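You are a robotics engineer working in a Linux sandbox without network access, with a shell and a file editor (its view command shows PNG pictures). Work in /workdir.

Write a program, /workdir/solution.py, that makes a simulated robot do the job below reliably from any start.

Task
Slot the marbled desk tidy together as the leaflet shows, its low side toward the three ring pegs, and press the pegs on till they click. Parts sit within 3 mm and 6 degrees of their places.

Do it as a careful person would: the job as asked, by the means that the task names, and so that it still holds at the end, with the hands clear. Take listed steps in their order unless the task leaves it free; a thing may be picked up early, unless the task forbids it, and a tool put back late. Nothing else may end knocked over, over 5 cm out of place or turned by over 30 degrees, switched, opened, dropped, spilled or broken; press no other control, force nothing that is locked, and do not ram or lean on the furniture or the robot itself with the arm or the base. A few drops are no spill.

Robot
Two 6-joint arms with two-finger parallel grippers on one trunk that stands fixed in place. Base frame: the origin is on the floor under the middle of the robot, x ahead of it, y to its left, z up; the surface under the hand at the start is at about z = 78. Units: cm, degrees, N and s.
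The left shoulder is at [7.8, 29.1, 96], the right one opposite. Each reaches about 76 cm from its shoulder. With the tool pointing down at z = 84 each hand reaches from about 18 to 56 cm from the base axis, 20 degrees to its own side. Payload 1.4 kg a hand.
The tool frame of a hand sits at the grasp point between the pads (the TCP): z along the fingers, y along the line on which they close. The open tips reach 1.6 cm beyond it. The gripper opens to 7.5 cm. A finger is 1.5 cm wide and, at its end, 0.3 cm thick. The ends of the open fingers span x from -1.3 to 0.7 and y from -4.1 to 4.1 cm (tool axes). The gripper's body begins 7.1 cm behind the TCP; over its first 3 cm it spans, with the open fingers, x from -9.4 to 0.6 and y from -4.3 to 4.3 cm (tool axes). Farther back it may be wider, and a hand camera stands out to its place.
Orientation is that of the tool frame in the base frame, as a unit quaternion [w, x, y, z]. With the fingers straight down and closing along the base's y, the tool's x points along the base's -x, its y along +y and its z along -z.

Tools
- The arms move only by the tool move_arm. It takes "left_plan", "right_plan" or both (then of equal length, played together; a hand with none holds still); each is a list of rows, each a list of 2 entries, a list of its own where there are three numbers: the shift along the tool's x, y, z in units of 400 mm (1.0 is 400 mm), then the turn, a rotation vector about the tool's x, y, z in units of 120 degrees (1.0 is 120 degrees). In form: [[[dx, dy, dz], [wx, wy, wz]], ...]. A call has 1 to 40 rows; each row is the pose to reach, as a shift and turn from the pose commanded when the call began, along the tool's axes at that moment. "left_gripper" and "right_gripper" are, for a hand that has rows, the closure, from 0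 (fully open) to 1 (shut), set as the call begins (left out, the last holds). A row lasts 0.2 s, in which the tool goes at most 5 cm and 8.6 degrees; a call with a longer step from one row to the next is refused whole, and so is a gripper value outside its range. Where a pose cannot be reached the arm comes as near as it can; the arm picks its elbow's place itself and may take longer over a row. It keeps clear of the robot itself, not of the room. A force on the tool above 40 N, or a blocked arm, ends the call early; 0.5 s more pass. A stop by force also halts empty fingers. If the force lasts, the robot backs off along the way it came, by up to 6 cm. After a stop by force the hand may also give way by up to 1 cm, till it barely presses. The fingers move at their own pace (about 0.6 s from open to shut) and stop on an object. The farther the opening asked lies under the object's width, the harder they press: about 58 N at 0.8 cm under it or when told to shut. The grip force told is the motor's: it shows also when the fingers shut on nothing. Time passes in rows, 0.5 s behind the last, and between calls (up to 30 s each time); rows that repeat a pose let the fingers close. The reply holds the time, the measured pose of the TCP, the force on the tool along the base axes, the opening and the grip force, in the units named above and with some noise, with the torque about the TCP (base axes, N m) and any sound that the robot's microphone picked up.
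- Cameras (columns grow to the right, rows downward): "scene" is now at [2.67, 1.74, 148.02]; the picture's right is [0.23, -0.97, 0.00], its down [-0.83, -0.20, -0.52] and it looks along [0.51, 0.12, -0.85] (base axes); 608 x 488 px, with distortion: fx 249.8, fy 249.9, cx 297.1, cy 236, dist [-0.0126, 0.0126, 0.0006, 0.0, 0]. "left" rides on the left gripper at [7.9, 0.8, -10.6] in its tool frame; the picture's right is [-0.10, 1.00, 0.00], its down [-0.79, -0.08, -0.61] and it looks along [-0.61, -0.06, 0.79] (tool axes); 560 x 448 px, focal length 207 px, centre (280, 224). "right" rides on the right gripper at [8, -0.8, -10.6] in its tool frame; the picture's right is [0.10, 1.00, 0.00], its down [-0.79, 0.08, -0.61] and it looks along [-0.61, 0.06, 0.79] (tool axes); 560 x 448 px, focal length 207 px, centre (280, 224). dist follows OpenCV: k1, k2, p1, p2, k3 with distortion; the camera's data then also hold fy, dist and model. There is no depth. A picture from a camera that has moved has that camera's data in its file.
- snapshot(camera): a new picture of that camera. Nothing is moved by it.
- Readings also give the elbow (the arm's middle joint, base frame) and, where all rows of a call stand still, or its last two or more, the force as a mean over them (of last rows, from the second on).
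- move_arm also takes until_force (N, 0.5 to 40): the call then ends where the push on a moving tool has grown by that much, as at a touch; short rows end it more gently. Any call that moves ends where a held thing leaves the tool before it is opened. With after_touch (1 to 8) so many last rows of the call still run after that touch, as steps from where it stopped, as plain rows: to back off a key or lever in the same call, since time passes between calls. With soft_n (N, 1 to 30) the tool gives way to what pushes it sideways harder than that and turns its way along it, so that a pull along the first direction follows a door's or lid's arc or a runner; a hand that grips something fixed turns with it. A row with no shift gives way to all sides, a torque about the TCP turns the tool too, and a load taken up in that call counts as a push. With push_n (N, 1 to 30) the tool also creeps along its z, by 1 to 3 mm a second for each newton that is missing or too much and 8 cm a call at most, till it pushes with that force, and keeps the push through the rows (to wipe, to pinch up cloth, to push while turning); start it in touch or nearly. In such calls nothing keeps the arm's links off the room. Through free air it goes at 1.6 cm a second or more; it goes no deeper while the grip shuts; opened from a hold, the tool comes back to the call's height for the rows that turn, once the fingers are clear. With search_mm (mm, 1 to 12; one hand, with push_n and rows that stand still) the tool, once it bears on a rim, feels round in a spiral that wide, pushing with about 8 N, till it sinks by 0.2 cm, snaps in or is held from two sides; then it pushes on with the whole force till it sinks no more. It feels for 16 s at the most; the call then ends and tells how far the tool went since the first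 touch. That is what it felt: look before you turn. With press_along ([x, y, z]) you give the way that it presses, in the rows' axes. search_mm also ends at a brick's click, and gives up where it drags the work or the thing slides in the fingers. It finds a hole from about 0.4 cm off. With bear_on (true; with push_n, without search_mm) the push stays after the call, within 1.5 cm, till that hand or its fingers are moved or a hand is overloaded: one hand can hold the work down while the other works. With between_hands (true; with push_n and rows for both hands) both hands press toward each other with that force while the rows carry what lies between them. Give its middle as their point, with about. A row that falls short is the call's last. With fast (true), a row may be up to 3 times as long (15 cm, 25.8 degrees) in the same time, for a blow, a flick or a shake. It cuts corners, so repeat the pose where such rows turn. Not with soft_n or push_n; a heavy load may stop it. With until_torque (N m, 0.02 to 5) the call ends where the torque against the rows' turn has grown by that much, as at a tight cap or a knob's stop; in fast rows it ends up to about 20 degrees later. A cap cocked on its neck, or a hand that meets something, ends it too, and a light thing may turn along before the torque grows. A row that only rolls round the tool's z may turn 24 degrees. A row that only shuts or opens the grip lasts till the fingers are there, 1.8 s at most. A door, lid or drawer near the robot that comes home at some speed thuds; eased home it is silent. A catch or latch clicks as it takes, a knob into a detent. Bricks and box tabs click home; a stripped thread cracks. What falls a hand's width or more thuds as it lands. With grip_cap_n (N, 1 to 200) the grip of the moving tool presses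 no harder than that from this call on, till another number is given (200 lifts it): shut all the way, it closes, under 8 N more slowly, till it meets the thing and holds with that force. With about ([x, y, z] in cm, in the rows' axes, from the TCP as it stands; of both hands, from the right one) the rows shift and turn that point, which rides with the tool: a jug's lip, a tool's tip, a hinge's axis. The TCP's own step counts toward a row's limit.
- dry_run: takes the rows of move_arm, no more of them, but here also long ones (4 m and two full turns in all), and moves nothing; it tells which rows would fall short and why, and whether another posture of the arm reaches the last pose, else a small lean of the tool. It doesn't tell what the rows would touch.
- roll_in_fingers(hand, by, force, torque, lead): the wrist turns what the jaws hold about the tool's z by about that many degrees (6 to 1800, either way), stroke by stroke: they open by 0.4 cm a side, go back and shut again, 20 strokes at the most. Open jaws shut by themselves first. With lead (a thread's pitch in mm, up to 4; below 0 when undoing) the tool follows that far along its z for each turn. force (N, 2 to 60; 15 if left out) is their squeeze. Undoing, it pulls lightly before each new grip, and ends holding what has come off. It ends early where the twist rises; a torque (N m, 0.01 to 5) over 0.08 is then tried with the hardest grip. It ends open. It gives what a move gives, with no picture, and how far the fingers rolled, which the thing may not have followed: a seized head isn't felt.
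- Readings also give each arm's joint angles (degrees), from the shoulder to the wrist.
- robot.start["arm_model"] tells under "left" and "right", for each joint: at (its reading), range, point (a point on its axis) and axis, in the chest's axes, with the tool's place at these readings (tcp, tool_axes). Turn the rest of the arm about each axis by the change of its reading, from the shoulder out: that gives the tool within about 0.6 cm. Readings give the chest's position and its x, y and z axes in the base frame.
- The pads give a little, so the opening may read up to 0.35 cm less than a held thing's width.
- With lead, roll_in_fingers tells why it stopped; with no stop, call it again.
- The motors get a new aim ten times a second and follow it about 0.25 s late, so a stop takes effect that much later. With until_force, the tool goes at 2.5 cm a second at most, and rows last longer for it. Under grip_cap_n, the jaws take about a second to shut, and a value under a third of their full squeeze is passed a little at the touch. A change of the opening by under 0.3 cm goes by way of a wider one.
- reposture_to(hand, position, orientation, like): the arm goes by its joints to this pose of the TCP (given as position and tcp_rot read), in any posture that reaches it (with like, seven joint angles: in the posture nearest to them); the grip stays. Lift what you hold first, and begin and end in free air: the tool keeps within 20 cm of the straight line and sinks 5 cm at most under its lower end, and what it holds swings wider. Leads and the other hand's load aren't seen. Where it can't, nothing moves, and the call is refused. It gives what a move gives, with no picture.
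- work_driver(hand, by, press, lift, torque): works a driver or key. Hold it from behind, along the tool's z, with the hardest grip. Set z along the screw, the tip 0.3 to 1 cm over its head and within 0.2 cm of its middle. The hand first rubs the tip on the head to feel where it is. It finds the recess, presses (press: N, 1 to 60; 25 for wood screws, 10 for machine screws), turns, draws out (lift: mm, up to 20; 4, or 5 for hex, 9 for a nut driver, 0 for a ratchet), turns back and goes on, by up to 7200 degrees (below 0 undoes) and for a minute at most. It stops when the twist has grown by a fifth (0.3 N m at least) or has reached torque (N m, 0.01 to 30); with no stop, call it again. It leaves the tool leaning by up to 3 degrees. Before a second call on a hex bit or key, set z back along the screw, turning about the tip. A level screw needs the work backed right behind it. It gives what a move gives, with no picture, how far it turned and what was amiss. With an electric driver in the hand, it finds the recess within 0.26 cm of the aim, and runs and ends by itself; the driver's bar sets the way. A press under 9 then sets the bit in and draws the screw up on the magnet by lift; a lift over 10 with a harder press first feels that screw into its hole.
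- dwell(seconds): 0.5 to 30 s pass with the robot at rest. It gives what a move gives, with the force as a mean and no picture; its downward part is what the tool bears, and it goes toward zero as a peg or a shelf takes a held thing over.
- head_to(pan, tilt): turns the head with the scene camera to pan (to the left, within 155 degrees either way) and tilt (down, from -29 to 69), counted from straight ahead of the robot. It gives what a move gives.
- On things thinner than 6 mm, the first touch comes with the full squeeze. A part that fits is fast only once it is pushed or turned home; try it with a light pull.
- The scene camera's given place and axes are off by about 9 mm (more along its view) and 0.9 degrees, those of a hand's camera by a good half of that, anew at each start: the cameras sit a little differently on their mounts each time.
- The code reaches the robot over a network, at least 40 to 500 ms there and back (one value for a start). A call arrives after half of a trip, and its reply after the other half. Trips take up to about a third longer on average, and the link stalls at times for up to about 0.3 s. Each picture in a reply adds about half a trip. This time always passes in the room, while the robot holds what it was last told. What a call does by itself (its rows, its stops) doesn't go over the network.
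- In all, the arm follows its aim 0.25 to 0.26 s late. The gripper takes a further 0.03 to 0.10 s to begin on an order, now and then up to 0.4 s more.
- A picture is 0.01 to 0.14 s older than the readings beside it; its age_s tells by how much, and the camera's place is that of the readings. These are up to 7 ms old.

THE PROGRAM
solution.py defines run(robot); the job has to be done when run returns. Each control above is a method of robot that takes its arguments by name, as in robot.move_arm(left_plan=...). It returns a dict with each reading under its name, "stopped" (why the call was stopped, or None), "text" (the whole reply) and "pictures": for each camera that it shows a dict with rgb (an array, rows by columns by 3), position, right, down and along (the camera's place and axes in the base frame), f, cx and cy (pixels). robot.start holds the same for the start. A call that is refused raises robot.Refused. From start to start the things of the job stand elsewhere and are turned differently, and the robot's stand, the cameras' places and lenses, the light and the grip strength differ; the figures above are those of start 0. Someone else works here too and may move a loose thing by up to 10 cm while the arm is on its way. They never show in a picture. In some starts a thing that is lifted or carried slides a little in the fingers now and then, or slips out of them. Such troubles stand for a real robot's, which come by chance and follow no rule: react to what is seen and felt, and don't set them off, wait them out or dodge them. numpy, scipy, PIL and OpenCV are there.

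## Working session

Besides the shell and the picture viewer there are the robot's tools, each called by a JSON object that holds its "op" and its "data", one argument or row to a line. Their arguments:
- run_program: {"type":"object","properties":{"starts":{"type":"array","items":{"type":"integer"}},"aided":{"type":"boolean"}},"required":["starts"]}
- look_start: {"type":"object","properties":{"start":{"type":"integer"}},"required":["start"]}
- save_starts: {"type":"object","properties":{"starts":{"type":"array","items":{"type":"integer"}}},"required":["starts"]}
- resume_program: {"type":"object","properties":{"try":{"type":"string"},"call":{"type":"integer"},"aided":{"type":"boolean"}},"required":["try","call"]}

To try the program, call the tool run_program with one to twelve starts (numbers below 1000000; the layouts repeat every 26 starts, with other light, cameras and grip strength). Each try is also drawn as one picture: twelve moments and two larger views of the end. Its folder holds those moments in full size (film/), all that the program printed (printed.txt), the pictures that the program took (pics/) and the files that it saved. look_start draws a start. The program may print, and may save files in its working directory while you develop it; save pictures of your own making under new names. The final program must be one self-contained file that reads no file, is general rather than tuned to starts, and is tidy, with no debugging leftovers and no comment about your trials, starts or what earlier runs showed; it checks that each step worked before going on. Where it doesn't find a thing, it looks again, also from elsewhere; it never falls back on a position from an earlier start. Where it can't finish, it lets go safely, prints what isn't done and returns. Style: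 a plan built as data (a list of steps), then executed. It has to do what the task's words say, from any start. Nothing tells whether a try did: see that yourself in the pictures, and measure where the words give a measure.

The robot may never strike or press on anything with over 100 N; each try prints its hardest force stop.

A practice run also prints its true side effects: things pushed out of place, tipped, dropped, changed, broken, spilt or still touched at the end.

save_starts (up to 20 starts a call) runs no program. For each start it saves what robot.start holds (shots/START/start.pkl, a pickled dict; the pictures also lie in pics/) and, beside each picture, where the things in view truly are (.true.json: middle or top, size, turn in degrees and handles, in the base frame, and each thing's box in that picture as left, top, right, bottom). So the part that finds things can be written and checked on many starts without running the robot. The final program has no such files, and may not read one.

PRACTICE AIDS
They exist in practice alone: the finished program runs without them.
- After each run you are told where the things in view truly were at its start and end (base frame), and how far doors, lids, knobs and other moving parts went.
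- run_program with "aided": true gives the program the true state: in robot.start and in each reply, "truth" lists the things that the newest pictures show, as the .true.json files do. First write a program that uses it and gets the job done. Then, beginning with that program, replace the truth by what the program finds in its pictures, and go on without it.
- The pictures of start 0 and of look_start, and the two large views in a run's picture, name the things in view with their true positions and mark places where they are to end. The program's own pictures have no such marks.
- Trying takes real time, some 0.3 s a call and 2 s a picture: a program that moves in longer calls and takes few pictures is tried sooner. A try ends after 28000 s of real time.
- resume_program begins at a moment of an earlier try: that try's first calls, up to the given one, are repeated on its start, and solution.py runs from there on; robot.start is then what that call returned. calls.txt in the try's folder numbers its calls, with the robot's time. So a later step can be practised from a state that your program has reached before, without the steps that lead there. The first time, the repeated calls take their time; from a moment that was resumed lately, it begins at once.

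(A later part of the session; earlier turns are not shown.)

```bash
cd /workdir; cat dev/p1_geom.py dev/p2_shapes.py dev/p3_vision.py
```

```text
"""Builds the marbled desk tidy: three long panels, four cross panels, three ring pegs.

The arms' readings are several degrees off, so every part is measured in the pictures of the
hand cameras, by fitting a model of its edges, and the hands are steered by what is measured.
Lengths are in cm, angles in degrees, and poses are 4 x 4 matrices.
"""
from contextlib import suppress
from itertools import chain

import cv2
import numpy as np
from scipy.spatial.transform import Rotation

# ---------------------------------------------------------------- poses

RAD = np.pi / 180


def turn(vector):
    return cv2.Rodrigues(np.asarray(vector, float) * RAD)[0]


def turn_of(matrix):
    return Rotation.from_matrix(matrix[:3, :3]).as_rotvec(degrees=True)


def pose(position=(0, 0, 0), rotation=None):
    out = np.eye(4)
    out[:3, 3] = position
    if rotation is not None:
        out[:3, :3] = rotation
    return out


def shift(x=0.0, y=0.0, z=0.0):
    return pose((x, y, z))


def spin(x=0.0, y=0.0, z=0.0):
    return pose(rotation=turn((x, y, z)))


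def step(six):
    return pose(six[:3], turn(six[3:]))


def six_of(frame):
    return np.r_[frame[:3, 3], turn_of(frame)]


def inv(frame):
    return pose(-frame[:3, :3].T @ frame[:3, 3], frame[:3, :3].T)


def apply(frame, points):
    return np.asarray(points, float) @ frame[:3, :3].T + frame[:3, 3]


def flat(x, y, z, yaw):
    return pose((x, y, z), turn((0, 0, yaw)))


def yaw_of(frame):
    return np.arctan2(frame[1, 0], frame[0, 0]) / RAD


def wrap(angle):
    return (angle + 180) % 360 - 180


def unit(vectors):
    return vectors / np.maximum(np.linalg.norm(vectors, axis=-1, keepdims=True), 1e-9)


def cross_matrix(v):
    return np.array([[0, -v[2], v[1]], [v[2], 0, -v[0]], [-v[1], v[0], 0]])


def adjoint(frame):
    """Carries a small step (shift, turn) given in this frame's axes into its parent's."""
    out = np.zeros((6, 6))
    out[:3, :3] = out[3:, 3:] = frame[:3, :3]
    out[:3, 3:] = cross_matrix(frame[:3, 3]) @ frame[:3, :3] * RAD
    return out


def spread(*sigmas):
    return np.diag(np.square(np.array(sigmas, float)))


def grid(*axes):
    return np.stack(np.meshgrid(*axes, indexing="ij"), -1).reshape(-1, len(axes))


def span(limit, pitch):
    count = int(round(limit / pitch))
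    return np.arange(-count, count + 1) * pitch


def steps(sixes):
    out = np.tile(np.eye(4), (len(sixes), 1, 1))
    out[:, :3, 3] = sixes[:, :3]
    out[:, :3, :3] = Rotation.from_rotvec(sixes[:, 3:], degrees=True).as_matrix()
    return out


# ---------------------------------------------------------------- the kit

THICK = 0.5                                   # of every panel
SLOT = 0.61                                   # width of slots and grooves
CHAMFER = 0.2
LONG_HALF, CROSS_HALF = 8.0, 5.4
LONG_SLOTS = (-6.6, -2.2, 2.2, 6.6)
LONG_SLOT_FLOOR, CROSS_SLOT_DEPTH = 3.1, 2.45
CROSS_SLOTS = (-4.2, 0.0, 4.2)
HEIGHT = {"blue": 8.7, "yellow": 7.2, "pink": 5.7, "teal": 6.5}     # at the panel's middle
CROSS_SLOPE = 1.5 / 4.2
BASE_HALF, BASE_HEIGHT = (9.0, 8.0), 1.5      # the base's frame lies on its top face
GROOVE_Y = {"blue": 5.4, "yellow": 1.2, "pink": -3.0}
GROOVE_HALF, GROOVE_DEPTH = 8.04, 0.6
LEAN = 8.3                                    # of a long panel that has tipped over in its groove
STUD_X, STUD_Y, STUD_RADIUS, STUD_HEIGHT = (-4.4, 0.0, 4.4), -6.2, 0.3, 0.55
PEG_RADIUS, PEG_HEIGHT = 0.9, 2.2
BOARD_HALF, BOARD_HEIGHT = (9.5, 18.5), 0.9   # the rack's frame lies on its board
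RACK_Y = tuple(15.8 - 4.4 * i for i in range(7))
RAIL_HALF, RAIL_HEIGHT, RAIL_GAP, RAIL_THICK = 4.0, 2.0, 0.7, 0.8


class Shape:
    """Edges to look for, and convex blocks that hide what lies behind them.

    An edge is (start, end, normal of one face, normal of the other, colour). With two equal
    normals it is a marking on a face, and they point away from the named colour.
    """

    def __init__(self, edges=(), blocks=(), rounds=()):
        self.edges, self.blocks, self.rounds = list(edges), list(blocks), list(rounds)

    def __add__(self, other):
        return Shape(self.edges + other.edges, self.blocks + other.blocks, self.rounds + other.rounds)


def block(x, y, z, slope=0.0):
    """Six half-spaces (n, d), n . p <= d; the top may rise along x."""
    return np.array([[-1, 0, 0, -x[0]], [1, 0, 0, x[1]], [0, -1, 0, -y[0]], [0, 1, 0, y[1]],
                     [0, 0, -1, -z[0]], [-slope, 0, 1, z[1]]], float)


def prism_edges(outline, y, colour):
    """The edges of an anticlockwise outline in x and z that is drawn out between two y."""
    points = np.array([(x, 0, z) for x, z in outline], float)
    along = unit(np.roll(points, -1, 0) - points)
    normals = np.c_[along[:, 2], np.zeros(len(points)), -along[:, 0]]
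    edges = []
    for i, point in enumerate(points):
        following = points[(i + 1) % len(points)]
        for level, face in zip(y, (-1, 1)):
            edges.append((point + (0, level, 0), following + (0, level, 0), normals[i], (0, face, 0), colour))
        if np.cross(along[i - 1], along[i])[1] < 0:
            edges.append((point + (0, y[0], 0), point + (0, y[1], 0), normals[i - 1], normals[i], colour))
    return edges


def box(x, y, z, colour=None):
    outline = [(x[0], z[0]), (x[1], z[0]), (x[1], z[1]), (x[0], z[1])]
    return Shape(prism_edges(outline, y, colour) if colour else [], [block(x, y, z)])


def slot_outline(x, mouth, floor):
    """One slot, passed from -x to +x if it opens downward, else from +x to -x."""
    way = np.sign(floor - mouth)
    half = [(SLOT / 2 + CHAMFER, mouth), (SLOT / 2, mouth + way * CHAMFER), (SLOT / 2, floor)]
    return [(x - way * dx, z) for dx, z in half] + [(x + way * dx, z) for dx, z in half[::-1]]


def teeth(half, slots):
    ends = [-half] + [x + side * SLOT / 2 for x in slots for side in (-1, 1)] + [half]
    return list(zip(ends[::2], ends[1::2]))


def panel_shape(colour):
    """A panel's frame lies in the middle of its lower edge; a cross panel is high at +x."""
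    y, top = (-THICK / 2, THICK / 2), HEIGHT[colour]
    if colour == "teal":
        half = CROSS_HALF
        outline = [(-half, 0)] + [p for x in CROSS_SLOTS for p in slot_outline(x, 0, CROSS_SLOT_DEPTH)]
        outline += [(half, 0), (half, top + half * CROSS_SLOPE), (-half, top - half * CROSS_SLOPE)]
        blocks = [block((-half, half), y, (CROSS_SLOT_DEPTH, top), CROSS_SLOPE)]
        blocks += [block(x, y, (0, CROSS_SLOT_DEPTH)) for x in teeth(half, CROSS_SLOTS)]
    else:
        half = LONG_HALF
        outline = [(-half, 0), (half, 0), (half, top)]
        outline += [p for x in LONG_SLOTS[::-1] for p in slot_outline(x, top, LONG_SLOT_FLOOR)] + [(-half, top)]
        blocks = [block((-half, half), y, (0, LONG_SLOT_FLOOR))]
        blocks += [block(x, y, (LONG_SLOT_FLOOR, top)) for x in teeth(half, LONG_SLOTS)]
    return Shape(prism_edges(outline, y, colour), blocks)


def marking(x, y, colour, inside):
    """A rectangle on the plane z = 0 with the colour inside it or outside it."""
    corners = np.array([(x[0], y[0], 0), (x[1], y[0], 0), (x[1], y[1], 0), (x[0], y[1], 0)], float)
    outward = np.array([(0, -1, 0), (1, 0, 0), (0, 1, 0), (-1, 0, 0)], float) * (1 if inside else -1)
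    return Shape([(corners[i], corners[(i + 1) % 4], outward[i], outward[i], colour) for i in range(4)])


def base_shape(free_grooves, free_studs):
    x, y = (-BASE_HALF[0], BASE_HALF[0]), (-BASE_HALF[1], BASE_HALF[1])
    shape = marking(x, y, "rim", True) + box(x, y, (-BASE_HEIGHT, -0.05))
    for colour in free_grooves:
        middle = GROOVE_Y[colour]
        shape += marking((-GROOVE_HALF, GROOVE_HALF), (middle - SLOT / 2, middle + SLOT / 2), "white", False)
    for stud in free_studs:
        shape += Shape(rounds=[((stud, STUD_Y, 0), ((STUD_RADIUS, 0), (STUD_RADIUS, STUD_HEIGHT - 0.2)), "brass")])
    return shape


def rack_shape():
    x, y = (-BOARD_HALF[0], BOARD_HALF[0]), (-BOARD_HALF[1], BOARD_HALF[1])
    shape = box(x, y, (-BOARD_HEIGHT, 0), "wood")
    for middle in RACK_Y:
        for near in (middle + RAIL_GAP / 2, middle - RAIL_GAP / 2 - RAIL_THICK):
            shape += box((-RAIL_HALF, RAIL_HALF), (near, near + RAIL_THICK), (0, RAIL_HEIGHT))
    return shape


def peg_shape(colour):
    """A peg's frame lies in the middle of its foot."""
    profile = ((PEG_RADIUS - 0.06, 0), (PEG_RADIUS, 0.06), (PEG_RADIUS, PEG_HEIGHT - 0.25), (PEG_RADIUS - 0.25, PEG_HEIGHT))
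    inner = PEG_RADIUS * 0.7
    return Shape(blocks=[block((-inner, inner), (-inner, inner), (0, PEG_HEIGHT - 0.2))],
                 rounds=[((0, 0, 0), profile, colour)])


# A finger in the tool's axes, y counted outward from its pad: its outer front edge and the pad's rear edge.
FINGER_FRONT = np.array([(0.75, 0.18, 1.07), (0.75, 0.40, -0.13), (0.75, 0.58, -1.23),
                         (0.75, 1.06, -2.43), (0.75, 1.66, -3.83), (0.75, 2.24, -5.23)])
FINGER_REAR = np.array([(-1.30, 0, 0.77), (-2.19, 0, -0.43), (-3.13, 0, -1.93), (-3.98, 0, -3.23)])
FINGER_END = np.array([(0.4, 0, 1.57), (-0.4, 0, 1.57)])
FINGER_ROOT = np.array([(0.75, 2.6, -6.2), (0.75, 2.6, -7.1), (-5.0, 0, -7.1)])
TIP = 1.6


def finger(points, opening, side):
    return (points + (0, opening / 2, 0)) * (1, side, 1)


def fingers_shape(opening):
    edges = []
    for side in (-1, 1):
        for line, normal in ((FINGER_FRONT, (0, side, 0)), (FINGER_REAR, (0, -side, 0)), (FINGER_END, (0, -side, 1))):
            points = finger(line, opening, side)
            edges += [(a, b, normal, normal, "dark") for a, b in zip(points, points[1:])]
    return Shape(edges)


def gripper_shape(opening):
    """What a gripper and its wrist hide from another camera."""
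    wide = opening / 2
    return (box((-2.2, 0.9), (-wide - 0.7, wide + 0.7), (-1, TIP + 0.1)) + box((-5, 0.9), (-wide - 2.3, wide + 2.3), (-7, -1))
            + box((-9.5, 2), (-5, 5), (-26, -7)) + box((2, 10.5), (-3, 3), (-14, -8.5)))


def filled(corners, pitch):
    """Points all over a four-cornered face."""
    a, b, c, d = np.array(corners, float)
    counts = [int(max(np.linalg.norm(p - q), np.linalg.norm(r - s)) / pitch) + 2 for p, q, r, s in ((a, b, d, c), (a, d, b, c))]
    u, v = grid(*(np.linspace(0, 1, count) for count in counts)).T[..., None]
    return (a * (1 - u) + b * u) * (1 - v) + (d * (1 - u) + c * u) * v


# A finger's cross-sections: z, x of its rear and front edge, and its thickness.
FINGER_CUTS = ((1.57, -0.4, 0.4, 0.2), (1.0, -1.15, 0.75, 0.3), (-0.3, -2.1, 0.75, 0.45), (-1.3, -2.8, 0.75, 0.6),
               (-3.3, -4.0, 0.75, 1.45), (-7.1, -5.0, 0.75, 2.6))
FINGER_POINTS = np.vstack([filled([(r, t * out, z), (f, t * out, z), (g, u * out, w), (s, u * out, w)], 0.4 - z / 8)
                           for (z, r, f, t), (w, s, g, u) in zip(FINGER_CUTS, FINGER_CUTS[1:]) for out in (0, 1)])
BODY_POINTS = np.vstack([filled([(x, -wide, z), (x, wide, z), (u, wide, w), (u, -wide, w)], 1.0) for x, z, u, w, wide in (
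    (-9.6, -6.9, 0.8, -6.9, 4.6), (-9.6, -6.9, -9.6, -12, 4.6), (0.8, -8.5, 6.2, -11.6, 1.5),
    (6.2, -11.6, 9.8, -9.1, 3.0), (9.8, -9.1, 11.3, -11.1, 3.0))])


def hand_points(opening):
    return np.vstack([finger(FINGER_POINTS, opening, -1), finger(FINGER_POINTS, opening, 1), BODY_POINTS])


# ---------------------------------------------------------------- fitting shapes to pictures

# Colour: hue, its tolerance, and the least saturation, after white balance.
COLOURS = {"teal": (172, 30, 0.30), "blue": (225, 18, 0.30), "pink": (332, 22, 0.25),
           "yellow": (57, 13, 0.32), "wood": (37, 14, 0.25), "orange": (19, 12, 0.5),
           "purple": (273, 30, 0.2), "brass": (44, 18, 0.35)}
KINDS = list(COLOURS) + ["white", "rim", "dark"]
GAMMA = 2.6


class Picture:
    def __init__(self, data):
        self.f = np.array([data["f"], data.get("fy", data["f"])], float)
        self.centre = np.array([data["cx"], data["cy"]], float) - 0.5
        self.dist = np.asarray(data.get("dist", np.zeros(5)), float)
        u, _, v = np.linalg.svd(np.array([data["right"], data["down"], data["along"]], float).T)
        self.camera = pose(data["position"], u @ v)
        rgb = np.asarray(data["rgb"], np.float32)
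        few = rgb[::4, ::4].reshape(-1, 3)
        high, low = few.max(1), few.min(1)
        grey = few[(low > 0.65 * high) & (high > np.percentile(high, 50)) & (high < 250)]
        white = np.median(grey / grey.mean(1, keepdims=True), 0) if len(grey) > 100 else np.ones(3)
        self.rgb = (rgb / white).astype(np.float32)
        self.light = (np.maximum(self.rgb, 1) / 255) ** GAMMA     # in which a blurred edge keeps its place
        self.hsv = cv2.cvtColor(cv2.GaussianBlur(self.rgb, (0, 0), 0.7) / 255, cv2.COLOR_RGB2HSV)
        self.clipped = np.clip((cv2.GaussianBlur(rgb.max(2), (0, 0), 0.7) - 225) / 20, 0, 1)
        self.free = np.ones(rgb.shape[:2], np.uint8)      # where the gripper hides nothing
        self.maps = {}

    def project(self, points):
        """Pixels of points that are given in the camera's axes."""
        xy = points[..., :2] / np.maximum(points[..., 2:], 0.5)
        if self.dist.any():
            k1, k2, p1, p2, k3 = self.dist
            xy = np.clip(xy, -2, 2)
            x, y = xy[..., 0], xy[..., 1]
            r2 = x * x + y * y
            radial = 1 + r2 * (k1 + r2 * (k2 + r2 * k3))
            xy = np.stack([x * radial + 2 * p1 * x * y + p2 * (r2 + 2 * x * x),
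                           y * radial + p1 * (r2 + 2 * y * y) + 2 * p2 * x * y], -1)
        return xy * self.f + self.centre

    def rays(self, pixels):
        matrix = np.array([[self.f[0], 0, self.centre[0]], [0, self.f[1], self.centre[1]], [0, 0, 1]])
        xy = cv2.undistortPoints(np.asarray(pixels, float).reshape(-1, 1, 2), matrix, self.dist)[:, 0]
        return np.c_[xy, np.ones(len(xy))] @ self.camera[:3, :3].T

    def on_level(self, pixels, z):
        rays, eye = self.rays(pixels), self.camera[:3, 3]
        return eye + rays * (z - eye[2]) / np.minimum(rays[:, 2:], -1e-3)

    def shows(self, pixels, margin=3):
        size = np.array(self.free.shape[::-1])
        inside = ((pixels >= margin) & (pixels <= size - 1 - margin)).all(-1)
        index = np.clip(np.rint(pixels), 0, size - 1).astype(int)
        return inside & (self.free[index[..., 1], index[..., 0]] > 0)

    def likeness(self, kind):
        """How much each pixel looks like that colour, from 0 to 1; for white, its lightness."""
        if kind not in self.maps:
            hue, saturation, value = cv2.split(self.hsv)
            if kind in COLOURS:
                middle, tolerance, least = COLOURS[kind]
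                drift = self.clipped * (60 + 120 * (middle // 120) - middle) * 0.6      # toward yellow, cyan or magenta
                like = np.clip(2.5 - 2 * np.abs(wrap(hue - middle - drift)) / (tolerance + np.abs(drift)), 0, 1)
                like *= np.clip((saturation - least * (1 - 0.4 * self.clipped)) / 0.15 + 0.7, 0, 1) * np.clip(value / 0.04 - 0.5, 0, 1)
            elif kind == "dark":
                like = -2.0 * np.log(np.clip(self.rgb.max(2), 60, 160))
            else:
                like = np.log(self.rgb.min(2) + 12) * (1.5 if kind == "white" else 6.0)
            self.maps[kind] = like.astype(np.float32)
        return self.maps[kind]


def read_at(image, pixels):
    xy = pixels.astype(np.float32)
    return cv2.remap(image, xy[..., 0], xy[..., 1], cv2.INTER_LINEAR, borderMode=cv2.BORDER_REPLICATE)


def round_edges(foot, profile, colour, eye):
    """The outline of a turned body, as seen from the eye, in short edges."""
    angles = np.arange(24) * 15 * RAD
    ring = np.c_[np.cos(angles), np.sin(angles), np.zeros(24)]
    points = np.vstack([ring * radius + (0, 0, z) for radius, z in profile]) + foot
    ahead = unit(points.mean(0) - eye)
    side = unit(np.cross(ahead, (0.3, 0.5, 0.1)))
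    seen = (points - eye) @ np.array([side, np.cross(ahead, side)]).T / ((points - eye) @ ahead)[:, None]
    hull = points[cv2.convexHull((seen * 1000).astype(np.float32), returnPoints=False).ravel()]
    edges = []
    for start, end in zip(hull, np.roll(hull, -1, 0)):
        outward = unit(np.cross(end - start, start - eye))
        outward *= np.sign(outward @ (start - points.mean(0)))
        edges.append((start, end, outward, outward, colour))
    return edges


def hidden(points, eye, parts):
    """Which of the points lie behind a block of the parts, each a (shape, pose)."""
    out = np.zeros(len(points), bool)
    for shape, frame in parts:
        if shape.blocks:
            planes, back = np.array(shape.blocks), inv(frame)
            start = apply(back, points)
            rate = np.einsum("bpk,nk->nbp", planes[..., :3], apply(back, eye) - start)
            room = planes[..., 3] - np.einsum("bpk,nk->nbp", planes[..., :3], start)
            when = room / np.where(np.abs(rate) < 1e-9, 1e-9, rate)
            enter = np.where(rate < -1e-9, when, 0).max(2).clip(0)
            leave = np.where(rate >= -1e-9, when, 1).min(2).clip(None, 1)
            out |= (enter < leave).any(1)
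    return out


class Outline:
    """Points on the visible outline of a body (a list of parts) with that pose in the camera."""

    def __init__(self, picture, body, frame, others=(), spacing=4.0, clip=True):
        eye = inv(frame)[:3, 3]
        rows = []
        for number, (shape, place) in enumerate(body):
            local_eye = apply(inv(place), eye)
            edges = shape.edges + [e for r in shape.rounds for e in round_edges(*r, local_eye)]
            if not edges:
                continue
            start, end, one, other = (np.array([e[i] for e in edges], float) for i in range(4))
            view = local_eye - start
            kinds = np.array([KINDS.index(e[4]) for e in edges])
            facing = (one * view).sum(1) > 0, (other * view).sum(1) > 0
            keep = (facing[0] != facing[1]) | (one == other).all(1)
            ends = apply(frame @ place, np.array([start, end]))
            length = np.linalg.norm(np.diff(picture.project(ends), axis=0)[0], axis=1)
            count = np.where(keep & (length > 1.5), np.clip(np.rint(length / spacing), 1, 70), 0).astype(int)
            which = np.repeat(np.arange(len(edges)), count)
            part = (np.arange(len(which)) - np.repeat(np.cumsum(count) - count, count) + 0.5) / count[which]
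            rotation = place[:3, :3].T
            rows.append(np.c_[apply(place, start[which] + part[:, None] * (end - start)[which]),
                              unit(end - start)[which] @ rotation, unit(one + other)[which] @ rotation,
                              kinds[which],
                              np.full(len(which), number), count[which]])
        rows = np.vstack(rows) if rows else np.zeros((0, 12))
        seen = apply(frame, rows[:, :3])
        keep = seen[:, 2] > 2
        if clip:
            keep &= picture.shows(picture.project(seen))
        rows = rows[keep]
        across = unit(np.cross(rows[:, 3:6], rows[:, :3] - eye))
        across *= np.sign((across * rows[:, 6:9]).sum(1, keepdims=True))
        keep = ~hidden(rows[:, :3] + 0.04 * across, eye, body)
        for side in (-0.15, 0.15):
            beside = apply(frame, rows[:, :3] + side * across)
            keep &= ~hidden(beside - 0.45 * unit(beside), np.zeros(3), others)
        rows = rows[keep]
        self.points, self.along, self.across = rows[:, :3], rows[:, 3:6], across[keep]
        self.kind, self.part = rows[:, 9].astype(int), rows[:, 10].astype(int)
        self.weight = np.minimum(1, 12 / rows[:, 11]) ** 0.5      # a long edge shares its errors

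    def in_picture(self, picture, frame):
        """Pixels, outward normals, and how the former move along the latter with a step of the body."""
        seen = apply(frame, self.points)
        pixels = picture.project(seen)
        tangent = unit(picture.project(seen + 0.01 * self.along @ frame[:3, :3].T) - pixels)
        normal = tangent[:, ::-1] * (1, -1)
        outward = picture.project(seen + 0.01 * self.across @ frame[:3, :3].T) - pixels
        normal *= np.where((normal * outward).sum(1, keepdims=True) < 0, -1, 1)
        gain = normal * picture.f / seen[:, 2:]
        gain = np.c_[gain, -(gain * seen[:, :2]).sum(1) / seen[:, 2]] @ frame[:3, :3]
        return pixels, normal, np.c_[gain, np.cross(self.points, gain) * RAD]


def edge_profiles(picture, outline, pixels, normal, reach):
    """Offsets along each normal, and how much the picture looks like that edge at each of them."""
    offsets = np.arange(-reach - 2, reach + 2.01, 0.5)
    line = pixels[:, None] + offsets[:, None] * normal[:, None]
    tangent = (normal[:, ::-1] * (1, -1))[:, None]
    colour = sum(read_at(picture.light, line + t * tangent) for t in (-1, 0, 1)) / 3
    change = colour[:, 5:-3] - colour[:, 3:-5]
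    slope = np.sqrt((change ** 2).mean(2))
    level = colour[:, 4:-4].mean(2)
    level = GAMMA * level * (1 + 0.1 * level ** (-1 / GAMMA))
    agree = np.zeros_like(slope)
    for kind in np.unique(outline.kind):
        rows = outline.kind == kind
        like = read_at(picture.likeness(KINDS[kind]), line[rows])
        agree[rows] = np.clip(like[:, :-8] - like[:, 8:], 0, 1)
        if KINDS[kind] in ("white", "rim"):
            slope[rows] = np.maximum(-change[rows].mean(2), 0)
    strength = slope / (slope + 0.04 * level) * (0.12 + 0.88 * agree) * picture.shows(line[:, 4:-4], 1)
    return offsets[4:-4], slope, strength


def edge_offsets(offsets, slope, strength, expected, sigma):
    """The likeliest edge near the expected offset, to a fraction of a pixel, and its strength."""
    peak = (slope[:, 1:-1] >= slope[:, :-2]) & (slope[:, 1:-1] > slope[:, 2:])
    near = np.exp(-0.5 * ((offsets[1:-1] - expected[:, None]) / sigma) ** 2)
    best = (strength[:, 1:-1] * peak * near).argmax(1) + 1
    rows = np.arange(len(best))
    before, at, after = (slope[rows, best + i] for i in (-1, 0, 1))
    fraction = np.clip((before - after) / np.minimum(before - 2 * at + after, -1e-6) / 2, -0.5, 0.5)
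    return offsets[best] + 0.5 * fraction, strength[rows, best] * peak[rows, best - 1]


class Fit:
    """A body's pose in the camera, the information on it, and the share of the outline that was seen."""

    def __init__(self, frame, information, outline, hits):
        self.frame, self.information, self.outline, self.hits = frame, information, outline, hits
        self.count = int(hits.sum())
        self.share = self.count / max(len(hits), 1)
        self.score = self.count * self.share ** 2


EDGE_NOISE = 0.7      # pixels


def fit(picture, body, guess, covariance, others=(), reaches=(6, 3, 2), start=None):
    """Moves the body's pose in the camera from the guess till its outline lies on the picture's edges."""
    frame = guess if start is None else start
    prior = np.linalg.inv(covariance)
    for reach in reaches:
        outline = Outline(picture, body, frame, others)
        if len(outline.points) < 6:
            return Fit(frame, np.zeros((6, 6)), outline, np.zeros(len(outline.points), bool))
        pixels, normal, gain = outline.in_picture(picture, frame)
        profiles = edge_profiles(picture, outline, pixels, normal, reach)
        moved, pull = np.zeros(6), prior @ six_of(inv(frame) @ guess)
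        for sigma in np.geomspace(reach * 0.7, max(0.6, reach * 0.25), 5):
            found, strength = edge_offsets(*profiles, gain @ moved, sigma)
            for _ in range(2):
                weight = strength * outline.weight / (1 + ((found - gain @ moved) / sigma) ** 2) ** 2
                weight /= EDGE_NOISE ** 2
                information = gain.T @ (weight[:, None] * gain)
                moved = np.linalg.solve(information + prior, gain.T @ (weight * found) + pull)
        frame = frame @ step(moved)
    return Fit(frame, information, outline, (np.abs(found - gain @ moved) < 0.9) & (strength > 0.25))


def match(picture, outline, frames, blur):
    """How well the outline agrees with the colours of the picture, for each pose in the camera."""
    total, count = np.zeros(len(frames)), np.zeros(len(frames))
    for kind in np.unique(outline.kind):
        rows = outline.kind == kind
        like = cv2.GaussianBlur(picture.likeness(KINDS[kind]), (0, 0), blur)
        gap = 0.3 * outline.across[rows]
        points = np.vstack([outline.points[rows] - gap, outline.points[rows] + gap]).astype(np.float32)
        for at in range(0, len(frames), 2000):
            some = frames[at:at + 2000].astype(np.float32)
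            pixels = picture.project((some[:, :3, :3] @ points.T + some[:, :3, 3:]).transpose(0, 2, 1))
            inside, outside = np.split(read_at(like, pixels), 2, 1)
            shown = np.logical_and(*np.split(picture.shows(pixels), 2, 1))
            limit = 0.4 if KINDS[kind] == "rim" else 1.0
            total[at:at + 2000] += (np.clip(inside - outside, -limit, limit) * shown).sum(1)
            count[at:at + 2000] += shown.sum(1)
    return total / np.maximum(count, 0.6 * len(outline.points) + 1)


def hide_gripper(picture, mount, opening):
    """Marks the pixels that the hand's own fingers and body cover."""
    seen = inv(mount)
    outlines = [np.array([(0.75, -5.6, -6.3), (0.75, 5.6, -6.3), (3, 7, -12), (3, -7, -12)])]
    for side in (-1, 1):
        rim = np.vstack([FINGER_END[:1], FINGER_FRONT, FINGER_ROOT, FINGER_REAR[::-1], FINGER_END[1:]])
        pad = np.vstack([rim[-6:], (0.75, 0, TIP), (0.75, 0, -7.1)])
        front = np.vstack([rim[1:9], (0.75, 0, -7.1), (0.75, 0, TIP)])
        outlines += [finger(points, opening, side) for points in (rim, pad, front)]
    covered = np.zeros_like(picture.free)
    for points in outlines:
        cv2.fillPoly(covered, [np.rint(picture.project(apply(seen, points))).astype(np.int32)], 1)
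    lowest = int(picture.project(apply(seen, [(0.75, 0, -6.3)]))[0, 1])
    covered[lowest:, 130:430] = 1
    picture.free = 1 - cv2.dilate(covered, np.ones((5, 5), np.uint8))


def best_few(scores, sixes, count, apart):
    """The best candidates that differ by more than apart in some respect."""
    chosen, scores = [], scores.copy()
    while len(chosen) < count and scores.max() > -1:
        chosen.append(int(scores.argmax()))
        scores[(np.abs(sixes - sixes[chosen[-1]]) <= apart).all(1)] = -9
    return chosen


def calibrate_mount(picture, mount, opening):
    """The camera's pose in the tool, found from where it sees the fingers."""
    body, guess = [(fingers_shape(opening), np.eye(4))], inv(mount)
    sixes = grid(span(1.5, 0.3), span(1.5, 0.15), span(1.5, 0.15), [0], [0], [0])
    frames = guess @ steps(sixes)
    scores = match(picture, Outline(picture, body, guess), frames, 1.0)
    fits = [fit(picture, body, guess, spread(0.6, 0.6, 0.6, 0.4, 0.4, 0.4), reaches=(5, 3, 2), start=frames[i])
            for i in best_few(scores, sixes, 3, 0.35)]
    return max(fits, key=lambda f: f.count)


def search(picture, body, guess, covariance, others=()):
    """Like fit, but first tries out all the poses that the covariance allows, a few pixels apart."""
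    outline = Outline(picture, body, guess, others, spacing=10)
    starts = [guess]
    if len(outline.points) >= 10:
        root = np.linalg.cholesky(covariance)
        pixels = [picture.project(apply(guess @ step(0.01 * six), outline.points)).ravel() for six in (0 * root[0], *root.T)]
        _, sizes, ways = np.linalg.svd((np.array(pixels[1:]) - pixels[0]).T * 100, full_matrices=False)
        sizes /= np.sqrt(len(outline.points))
        pitch = 3.0
        while np.prod(1 + 2 * np.rint(2.6 * sizes / pitch)) > 40000:
            pitch *= 1.1
        shifts = grid(*(span(2.6 * size, pitch) for size in sizes))
        shifts = shifts[np.linalg.norm(shifts / sizes, axis=1) < 3.3]
        if len(shifts) > 1:
            frames = guess @ steps(shifts / sizes @ ways @ root.T)
            scores = match(picture, outline, frames, pitch / 2)
            starts = [frames[i] for i in best_few(scores, shifts, 3, 2.2 * pitch)]
    fits = [fit(picture, body, guess, covariance, others, (7, 4, 2.5, 2), start) for start in starts]
    return max(fits, key=lambda f: f.score)
```

```bash
cd /workdir; cat dev/p4_arm.py dev/p5_world.py
```

```text
# ---------------------------------------------------------------- the arms

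class Trouble(Exception):
    """A step did not go as planned."""


def hand(position, heading=0.0, tilt=0.0):
    """A tool pose: fingers down and closing across the heading, then tilted to point along it."""
    return pose(position, turn((0, 0, heading)) @ turn((0, -tilt, 0)) @ np.diag([-1.0, 1.0, -1.0]))


def straight(corners, pace):
    """Poses on straight lines from the first corner on, at most pace cm or three times as many degrees apart."""
    poses = []
    for start, end in zip(corners, corners[1:]):
        way = six_of(inv(start) @ end)
        count = int(np.ceil(max(np.linalg.norm(way[:3]) / pace, np.linalg.norm(way[3:]) / (3 * pace), 0.1)))
        poses += [start @ step(way * (i + 1) / count) for i in range(count)]
    return poses


def row_of(six):
    return [(six[:3] / 40).tolist(), (six[3:] / 120).tolist()]


# What makes a tool lie elsewhere than it is read, and how large each part may be.
JOINT_ZERO, SAG, STAND, WRIST, LOCAL = slice(0, 6), slice(6, 9), slice(9, 15), slice(15, 21), slice(21, 27)
LOCAL_SIZES = np.array([0.12, 0.12, 0.12, 0.25, 0.25, 0.25])
ERROR_SIZES = np.r_[0.7, 0.7, 0.7, 3.5, 3.5, 3.5, [0.25] * 3, [1.2] * 3, [0.5] * 3, [0.2] * 3, [0.7] * 3, LOCAL_SIZES]
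STRAIGHTEST_ELBOW = 14.0
FULL_OPENING = 7.5


class Arm:
    """Moves one hand. Its poses are true ones: the readings, corrected by the estimated errors."""

    def __init__(self, robot, side, errors):
        self.robot, self.side, self.errors = robot, side, errors
        start, model = robot.start, robot.start["arm_model"][side]
        chest = pose(start["chest position"], np.array(start["chest axes"], float).T)
        self.used = np.linalg.norm(model["axis"], axis=1) > 0.5
        self.zero, self.limits = np.array(model["at"])[self.used], np.array(model["range"])[self.used]
        self.limits[2, 0] = STRAIGHTEST_ELBOW
        self.axes = unit(np.array(model["axis"])[self.used] @ chest[:3, :3].T)
        self.points = apply(chest, model["point"])[self.used]
        self.tool_at_zero = chest @ pose(model["tcp"], Rotation.from_matrix(np.array(model["tool_axes"]).T).as_matrix())
        self.heard = ""
        self.read(start)
        self.told_mount = inv(self.reading) @ Picture(start["pictures"][side]).camera
        self.mount, self.looked_from = self.told_mount, self.reading

    def read(self, reply):
        w, x, y, z = reply[self.side + "_tcp_rot"]
        self.joints = np.array(reply[self.side + "_joint angles"], float)[self.used]
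        self.take_reading(pose(reply[self.side + "_position"], Rotation.from_quat((x, y, z, w)).as_matrix()))
        self.force = np.array(reply[self.side + "_force"], float)
        self.opening, self.squeeze = reply[self.side + "_opening"], reply[self.side + "_finger_force"]

    def take_reading(self, reading):
        self.reading = reading
        self.joints = self.solve(reading, self.joints, self.as_read)[0]

    def as_read(self, joints):
        """The tool's pose by the robot's own model, and its steps (in its own axes) per degree of each joint."""
        frame, axes, points = np.eye(4), np.empty((6, 3)), np.empty((6, 3))
        for i, angle in enumerate(joints - self.zero):
            axes[i], points[i] = frame[:3, :3] @ self.axes[i], apply(frame, self.points[i])
            rotation = turn(self.axes[i] * angle)
            frame = frame @ pose(self.points[i] - rotation @ self.points[i], rotation)
        frame = frame @ self.tool_at_zero
        rates = np.c_[np.cross(axes, frame[:3, 3] - points) * RAD @ frame[:3, :3], axes @ frame[:3, :3]]
        return frame, rates.T, points

    def truly(self, joints):
        """The tool's true pose, its steps per degree of each joint, and per unit of each error."""
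        frame, rates, points = self.as_read(joints)
        masses = np.array([points[1:3].mean(0), points[2:4].mean(0), points[4], (points[5] + frame[:3, 3]) / 2])
        axis = frame[:3, :3] @ rates[3:, 1]
        loads = np.array([np.cross(masses[i:] - points[i + 1], (0, 0, -0.09)).sum(0) @ axis for i in range(3)])
        bent = joints + self.errors[JOINT_ZERO]
        bent[1:4] += self.errors[SAG] * loads
        frame, rates, _ = self.as_read(bent)
        foot = pose(self.points[0])
        stand = foot @ step(self.errors[STAND])
        frame = stand @ inv(foot) @ frame @ step(self.errors[WRIST] + self.errors[LOCAL])
        return frame, rates, np.hstack([rates, rates[:, 1:4] * loads, adjoint(inv(frame) @ stand), np.eye(6), np.eye(6)])

    @property
    def tool(self):
        return self.truly(self.joints)[0]

    def bearing(self, point):
        return np.arctan2(*(np.asarray(point)[:2] - self.points[0, :2])[::-1]) / RAD

    def solve(self, target, joints=None, model=None):
        """The joint angles for a pose, and by how many degrees they keep clear of their limits."""
        if joints is None:
            bearing = self.bearing(target[:3, 3])
            heading = np.arctan2(-target[0, 1], target[1, 1]) / RAD
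            joints = np.array([-bearing, 30, 90, 55, 90, wrap(heading - bearing)])
        for _ in range(20):
            frame, rates, _ = (model or self.truly)(joints)
            miss = six_of(inv(frame) @ target)
            if np.abs(miss).max() < 0.003:
                return joints, min((joints - self.limits[:, 0]).min(), (self.limits[:, 1] - joints).min())
            change = np.linalg.solve(rates.T @ rates + 1e-4 * np.eye(6), rates.T @ miss)
            joints = joints + change * min(1, 25 / np.abs(change).max())
        return joints, -99.0

    def room(self, *targets):
        """The least clearance from the joint limits at these poses, in degrees; below 0 if one is out of reach."""
        least = np.inf
        for target in targets:
            least = min(least, self.solve(target)[1])
            if least < 0:
                break
        return least

    def meets_body(self, target):
        row = row_of(six_of(inv(self.reading) @ self.as_read(self.solve(target)[0])[0]))
        return "body" in self.robot.dry_run(**{self.side + "_plan": [row]})["text"]

    def send(self, path, opening=None, **options):
        """Runs through a path of joint angles, a row for each."""
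        readings = [self.as_read(joints)[0] for joints in path]
        if opening is not None:
            options[self.side + "_gripper"] = float(np.clip(1 - opening / FULL_OPENING, 0, 1))
        origin = self.reading
        while readings:
            sixes = [six_of(inv(origin) @ reading) for reading in readings[:40]]
            count = next((i for i, six in enumerate(sixes) if np.linalg.norm(six[3:]) > 110), len(sixes))
            rows = [row_of(six) for six in sixes[:count]]
            reply = self.robot.move_arm(**{self.side + "_plan": rows}, **options)
            self.read(reply)
            self.heard += str(reply.get("heard", ""))
            if reply["stopped"]:
                raise Trouble(f"the {self.side} arm was stopped ({reply['stopped']})")
            if "out of reach" in reply["text"] and np.abs(rows).max() > 1e-3:
                raise Trouble(f"the {self.side} arm fell short")
            origin, readings = readings[count - 1], readings[count:]

    def trace(self, poses, **options):
        """Runs through the poses, a row for each."""
        path = [self.joints]
        for target in poses:
            joints, room = self.solve(target, path[-1])
            if room < -2:
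                raise Trouble(f"the {self.side} arm cannot reach far enough")
            path.append(joints)
        self.send(path[1:], **options)

    def line(self, *targets, pace=2.0, **options):
        self.trace(straight((self.tool, *targets), pace), **options)

    def swing(self, target, **options):
        """Goes to the pose by the joints, with a soft start and end."""
        joints, room = self.solve(target)
        if room < 0:
            raise Trouble(f"the {self.side} arm cannot reach far enough")
        rates = np.array([self.as_read(self.joints + part * (joints - self.joints))[1] @ (joints - self.joints)
                          for part in np.linspace(0, 1, 7)])
        count = max(np.linalg.norm(rates[:, :3], axis=1).max() / 2.6, np.linalg.norm(rates[:, 3:], axis=1).max() / 4.8)
        parts = (1 - np.cos(np.linspace(0, np.pi, int(count) + 3)[1:])) / 2
        self.send([self.joints + part * (joints - self.joints) for part in parts], **options)

    def settle(self, target, within=(0.1, 0.1, 0.1), tries=5):
        """Goes to the pose, and nudges the hand till it rests that near to it along the tool's axes."""
        for _ in range(tries):
            miss = six_of(inv(self.tool) @ target)
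            if (np.abs(miss) < np.r_[within, 0.4, 0.4, 0.4]).all() or self.force[2] > 15:
                break
            self.line(target, pace=1.0)

    def grip(self, opening, **options):
        self.send([self.joints] * 2, opening, **options)


# ---------------------------------------------------------------- where things are

TABLE = 78.0
PACKED = (("teal", 0), ("blue", 0), ("teal", 0), ("pink", 0), ("teal", 180), ("yellow", 0), ("teal", 0))
# How far off a thing's pose may be: three shifts and three turns, in its own axes.
SPOTTED = spread(3, 3, 0, 0, 0, 10)
GUESSED = spread(0.5, 0.5, 0.05, 0.2, 0.2, 3)
NUDGED = spread(0.25, 0.25, 0.02, 0.1, 0.1, 1.0)
SLOTTED = spread(0.1, 0.05, 0.03, 0.7, 0.2, 0.3)
FIT_FLOOR = spread(0.015, 0.015, 0.015, 0.04, 0.04, 0.04)


def own_axes(frame, doubt):
    about = adjoint(pose(rotation=frame[:3, :3].T))
    return about @ doubt @ about.T


class Thing:
    """Its place is counted from what it is on: a hand, another thing, or else the robot's base."""

    def __init__(self, name, shape, colour=None):
        self.name, self.shape, self.colour = name, shape, colour
        self.on = self.place = self.index = None

    @property
    def known(self):
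        return self.place is not None and (not isinstance(self.on, Thing) or self.on.known)

    @property
    def frame(self):
        if self.on is None:
            return self.place
        return (self.on.tool if isinstance(self.on, Arm) else self.on.frame) @ self.place


class World:
    """A Kalman filter over the errors of the arms and of the head's camera, and the places of the things."""

    def __init__(self, robot):
        self.robot = robot
        self.rack, self.base = Thing("rack", rack_shape()), Thing("base", base_shape(GROOVE_Y, STUD_X))
        self.panels = [Thing(colour + " panel", panel_shape(colour), colour) for colour, _ in PACKED]
        self.pegs = [Thing(colour + " peg", peg_shape(colour), colour) for colour in ("orange", "purple", "orange")]
        self.things = [self.rack, self.base] + self.panels + self.pegs
        sizes = np.r_[ERROR_SIZES, ERROR_SIZES, 0.8, 0.8, 1.2, 0.8, 0.8, 0.8]
        self.errors, count = np.zeros(len(sizes)), len(ERROR_SIZES)
        self.covariance = spread(*sizes, *np.zeros(6 * len(self.things)))
        self.index = {"left": np.arange(count), "right": count + np.arange(count), "scene": 2 * count + np.arange(6)}
        self.arms = {"left": Arm(robot, "left", self.errors[:count]),
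                     "right": Arm(robot, "right", self.errors[count:2 * count])}
        for number, thing in enumerate(self.things):
            thing.index = len(sizes) + 6 * number + np.arange(6)
        for panel, (_, yaw), y in zip(self.panels, PACKED, RACK_Y):
            self.put(panel, self.rack, flat(0, y, 0, yaw), SLOTTED)

    def parts_on(self, thing):
        return [part for part in self.things if part.on is thing]

    def body(self, thing):
        return [(thing.shape, np.eye(4))] + [(part.shape, part.place) for part in self.parts_on(thing)]

    def loosen(self, thing, by=NUDGED):
        self.covariance[np.ix_(thing.index, thing.index)] += by

    def bend(self, arm):
        """Allows for an arm that gives way, more than it reads, to what it touches."""
        local = self.index[arm.side][LOCAL]
        self.covariance[local, local] += (2 * LOCAL_SIZES) ** 2

    def put(self, thing, on, place, doubt):
        """Starts afresh with a thing."""
        thing.on, thing.place = on, place
        self.covariance[thing.index] = self.covariance[:, thing.index] = 0
        self.loosen(thing, doubt)

    def picture(self, camera, data=None):
        """Takes a picture. The part of an arm's error that follows no rule fades as the hand moves on."""
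        picture = Picture(data or self.robot.snapshot(camera=camera)["pictures"][camera])
        picture.name, picture.told, arm = camera, picture.camera, self.arms.get(camera)
        if arm:
            arm.take_reading(picture.told @ inv(arm.told_mount))
            hide_gripper(picture, arm.mount, arm.opening)
            moved, arm.looked_from = six_of(inv(arm.looked_from) @ arm.reading), arm.reading
            kept = 0.9 * np.exp(-np.linalg.norm(moved / (12, 12, 12, 30, 30, 30)))
            local = self.index[camera][LOCAL]
            self.errors[local] *= kept
            self.covariance[local] *= kept
            self.covariance[:, local] *= kept
            self.covariance[local, local] += (1 - kept ** 2) * LOCAL_SIZES ** 2
        self.camera(picture)
        return picture

    def rates(self, thing):
        """The steps of a thing or a tool, in its own axes, per unit of each part of the filter's state."""
        rates = np.zeros((6, len(self.covariance)))
        if isinstance(thing, Arm):
            rates[:, self.index[thing.side]] = thing.truly(thing.joints)[2]
        elif thing is not None:
            rates = adjoint(inv(thing.place)) @ self.rates(thing.on)
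            rates[:, thing.index] = np.eye(6)
        return rates

    def camera(self, picture):
        """Brings the camera's pose in a fresh picture up to date, and returns its rates."""
        arm = self.arms.get(picture.name)
        if arm:
            picture.camera = arm.tool @ arm.mount
            return adjoint(inv(arm.mount)) @ self.rates(arm)
        picture.camera = picture.told @ step(self.errors[self.index["scene"]])
        return np.eye(len(self.covariance))[self.index["scene"]]

    def expect(self, picture, thing):
        """A thing's pose in the camera, its rates and its covariance."""
        by_camera = self.camera(picture)
        frame = inv(picture.camera) @ thing.frame
        rates = self.rates(thing) - adjoint(inv(frame)) @ by_camera
        eye = inv(frame)[:3, 3]
        depth = np.r_[unit(eye) * 0.04 * np.clip(np.linalg.norm(eye) - 25, 0, 20), 0, 0, 0]     # is seen poorly from afar
        return frame, rates, rates @ self.covariance @ rates.T + FIT_FLOOR + np.outer(depth, depth)

    def others(self, picture, thing):
        """The parts that may hide the thing, with their poses in the camera."""
        seen = inv(picture.camera)
        return ([(other.shape, seen @ other.frame) for other in self.things if other.known and thing not in (other, other.on)]
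                + [(gripper_shape(arm.opening), seen @ arm.tool) for arm in self.arms.values() if arm.side != picture.name])

    def measure(self, picture, thing):
        """Fits a thing near its expected place; changes nothing."""
        guess, _, doubt = self.expect(picture, thing)
        return search(picture, self.body(thing), guess, doubt, self.others(picture, thing))

    def accept(self, picture, thing, found):
        done = np.zeros(len(self.covariance))
        for _ in range(3):
            guess, rates, doubt = self.expect(picture, thing)
            gain = self.covariance @ rates.T @ np.linalg.inv(doubt)
            change = gain @ (six_of(inv(guess) @ found.frame) + rates @ done) - done
            self.errors += change[:len(self.errors)]
            for each in self.things:
                if each.place is not None:
                    each.place = each.place @ step(change[each.index])
            done += change
        self.covariance -= gain @ (doubt - np.linalg.inv(found.information + np.linalg.inv(doubt))) @ gain.T
        self.covariance = (self.covariance + self.covariance.T) / 2
        self.camera(picture)

    def see(self, picture, thing, share=0.5, count=40, moved=0.0):
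        """Measures a thing that may have moved by so much; tells whether it was there."""
        saved = self.covariance.copy()
        self.loosen(thing, moved)
        found = self.measure(picture, thing)
        seen = found.share >= share and found.count >= count
        note("see", picture.name, thing.name, "%.2f" % found.share, found.count, six_of(inv(self.expect(picture, thing)[0]) @ found.frame))
        overlay(picture, found, thing.name)
        if seen:
            self.accept(picture, thing, found)
        else:
            self.covariance = saved
        return seen

    def reconsider(self, picture, thing, places):
        """Moves a part to one of these places on its stand, if it fits the picture clearly better there."""
        places, scores = [thing.place] + places, []
        for thing.place in places:
            scores.append(self.measure(picture, thing).score)
        scores[0] = 1.5 * scores[0] + 10
        thing.place = places[np.argmax(scores)]
        if np.argmax(scores): note("RECONSIDER", picture.name, thing.name, np.array(scores), six_of(inv(places[0]) @ thing.place))

    def trials(self, picture, thing, places, doubt):
        """Fits a loose thing at each of these places, with a doubt in the base's axes; changes nothing."""
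        saved, fits = (thing.on, thing.place, self.covariance.copy()), []
        for place in places:
            self.put(thing, None, place, own_axes(place, doubt))
            fits.append(self.measure(picture, thing))
        thing.on, thing.place, self.covariance = saved
        return fits

    def choose(self, picture, thing, places, doubt, share, count):
        """Tells whether a loose thing is at one of these places, and notes it."""
        tries = list(zip(self.trials(picture, thing, places, doubt), places))
        found, place = max(tries, key=lambda t: t[0].score)
        note("choose", picture.name, thing.name, [("%.2f" % f.share, f.count) for f, w in tries], place[:3, 3], yaw_of(place))
        overlay(picture, found, thing.name)
        if found.share < share or found.count < count:
            return False
        self.put(thing, None, place, own_axes(place, doubt + SPOTTED))
        self.accept(picture, thing, found)
        return True

    def sweep(self, picture, thing, height, middle, reach, yaws, share):
        """Tries the rack or the base all over a piece of the table, at these yaws; tells whether it is there."""
        self.camera(picture)
        seen, scores, sixes = inv(picture.camera), [], []
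        pitch = 0.75
        blur = 1.2 if picture.name == "scene" else 2.0
        for some in np.array_split(yaws, max(1, len(yaws) // 6)):
            typical = seen @ flat(*middle, TABLE + height, np.mean(some))
            outline = Outline(picture, self.body(thing), typical, spacing=picture.f[0] * 2.5 / max(typical[2, 3], 15), clip=False)
            sixes.append(grid(middle[0] + span(reach[0], pitch), middle[1] + span(reach[1], pitch), [TABLE + height], [0], [0], some))
            scores.append(match(picture, outline, seen @ steps(sixes[-1]), blur))
        sixes = np.vstack(sixes)
        best = best_few(np.concatenate(scores), sixes, 6, (2, 2, 1, 1, 1, 12))
        return self.choose(picture, thing, steps(sixes[best]), GUESSED, share, 60)

    def clearance(self, tool, opening, *spared):
        """How far a hand with that pose keeps from the table and from all known things but the spared ones."""
        points = apply(tool, hand_points(opening))
        least = points[:, 2].min() - TABLE
        for thing in self.things:
            if thing.known and thing not in spared and not isinstance(thing.on, Arm):
                planes = np.array(thing.shape.blocks)
                outside = apply(inv(thing.frame), points) @ planes[..., :3].reshape(-1, 3).T - planes[..., 3].ravel()
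                least = min(least, outside.reshape(len(points), -1, 6).max(2).min() - 0.3 * (thing in self.pegs))
        return least
```

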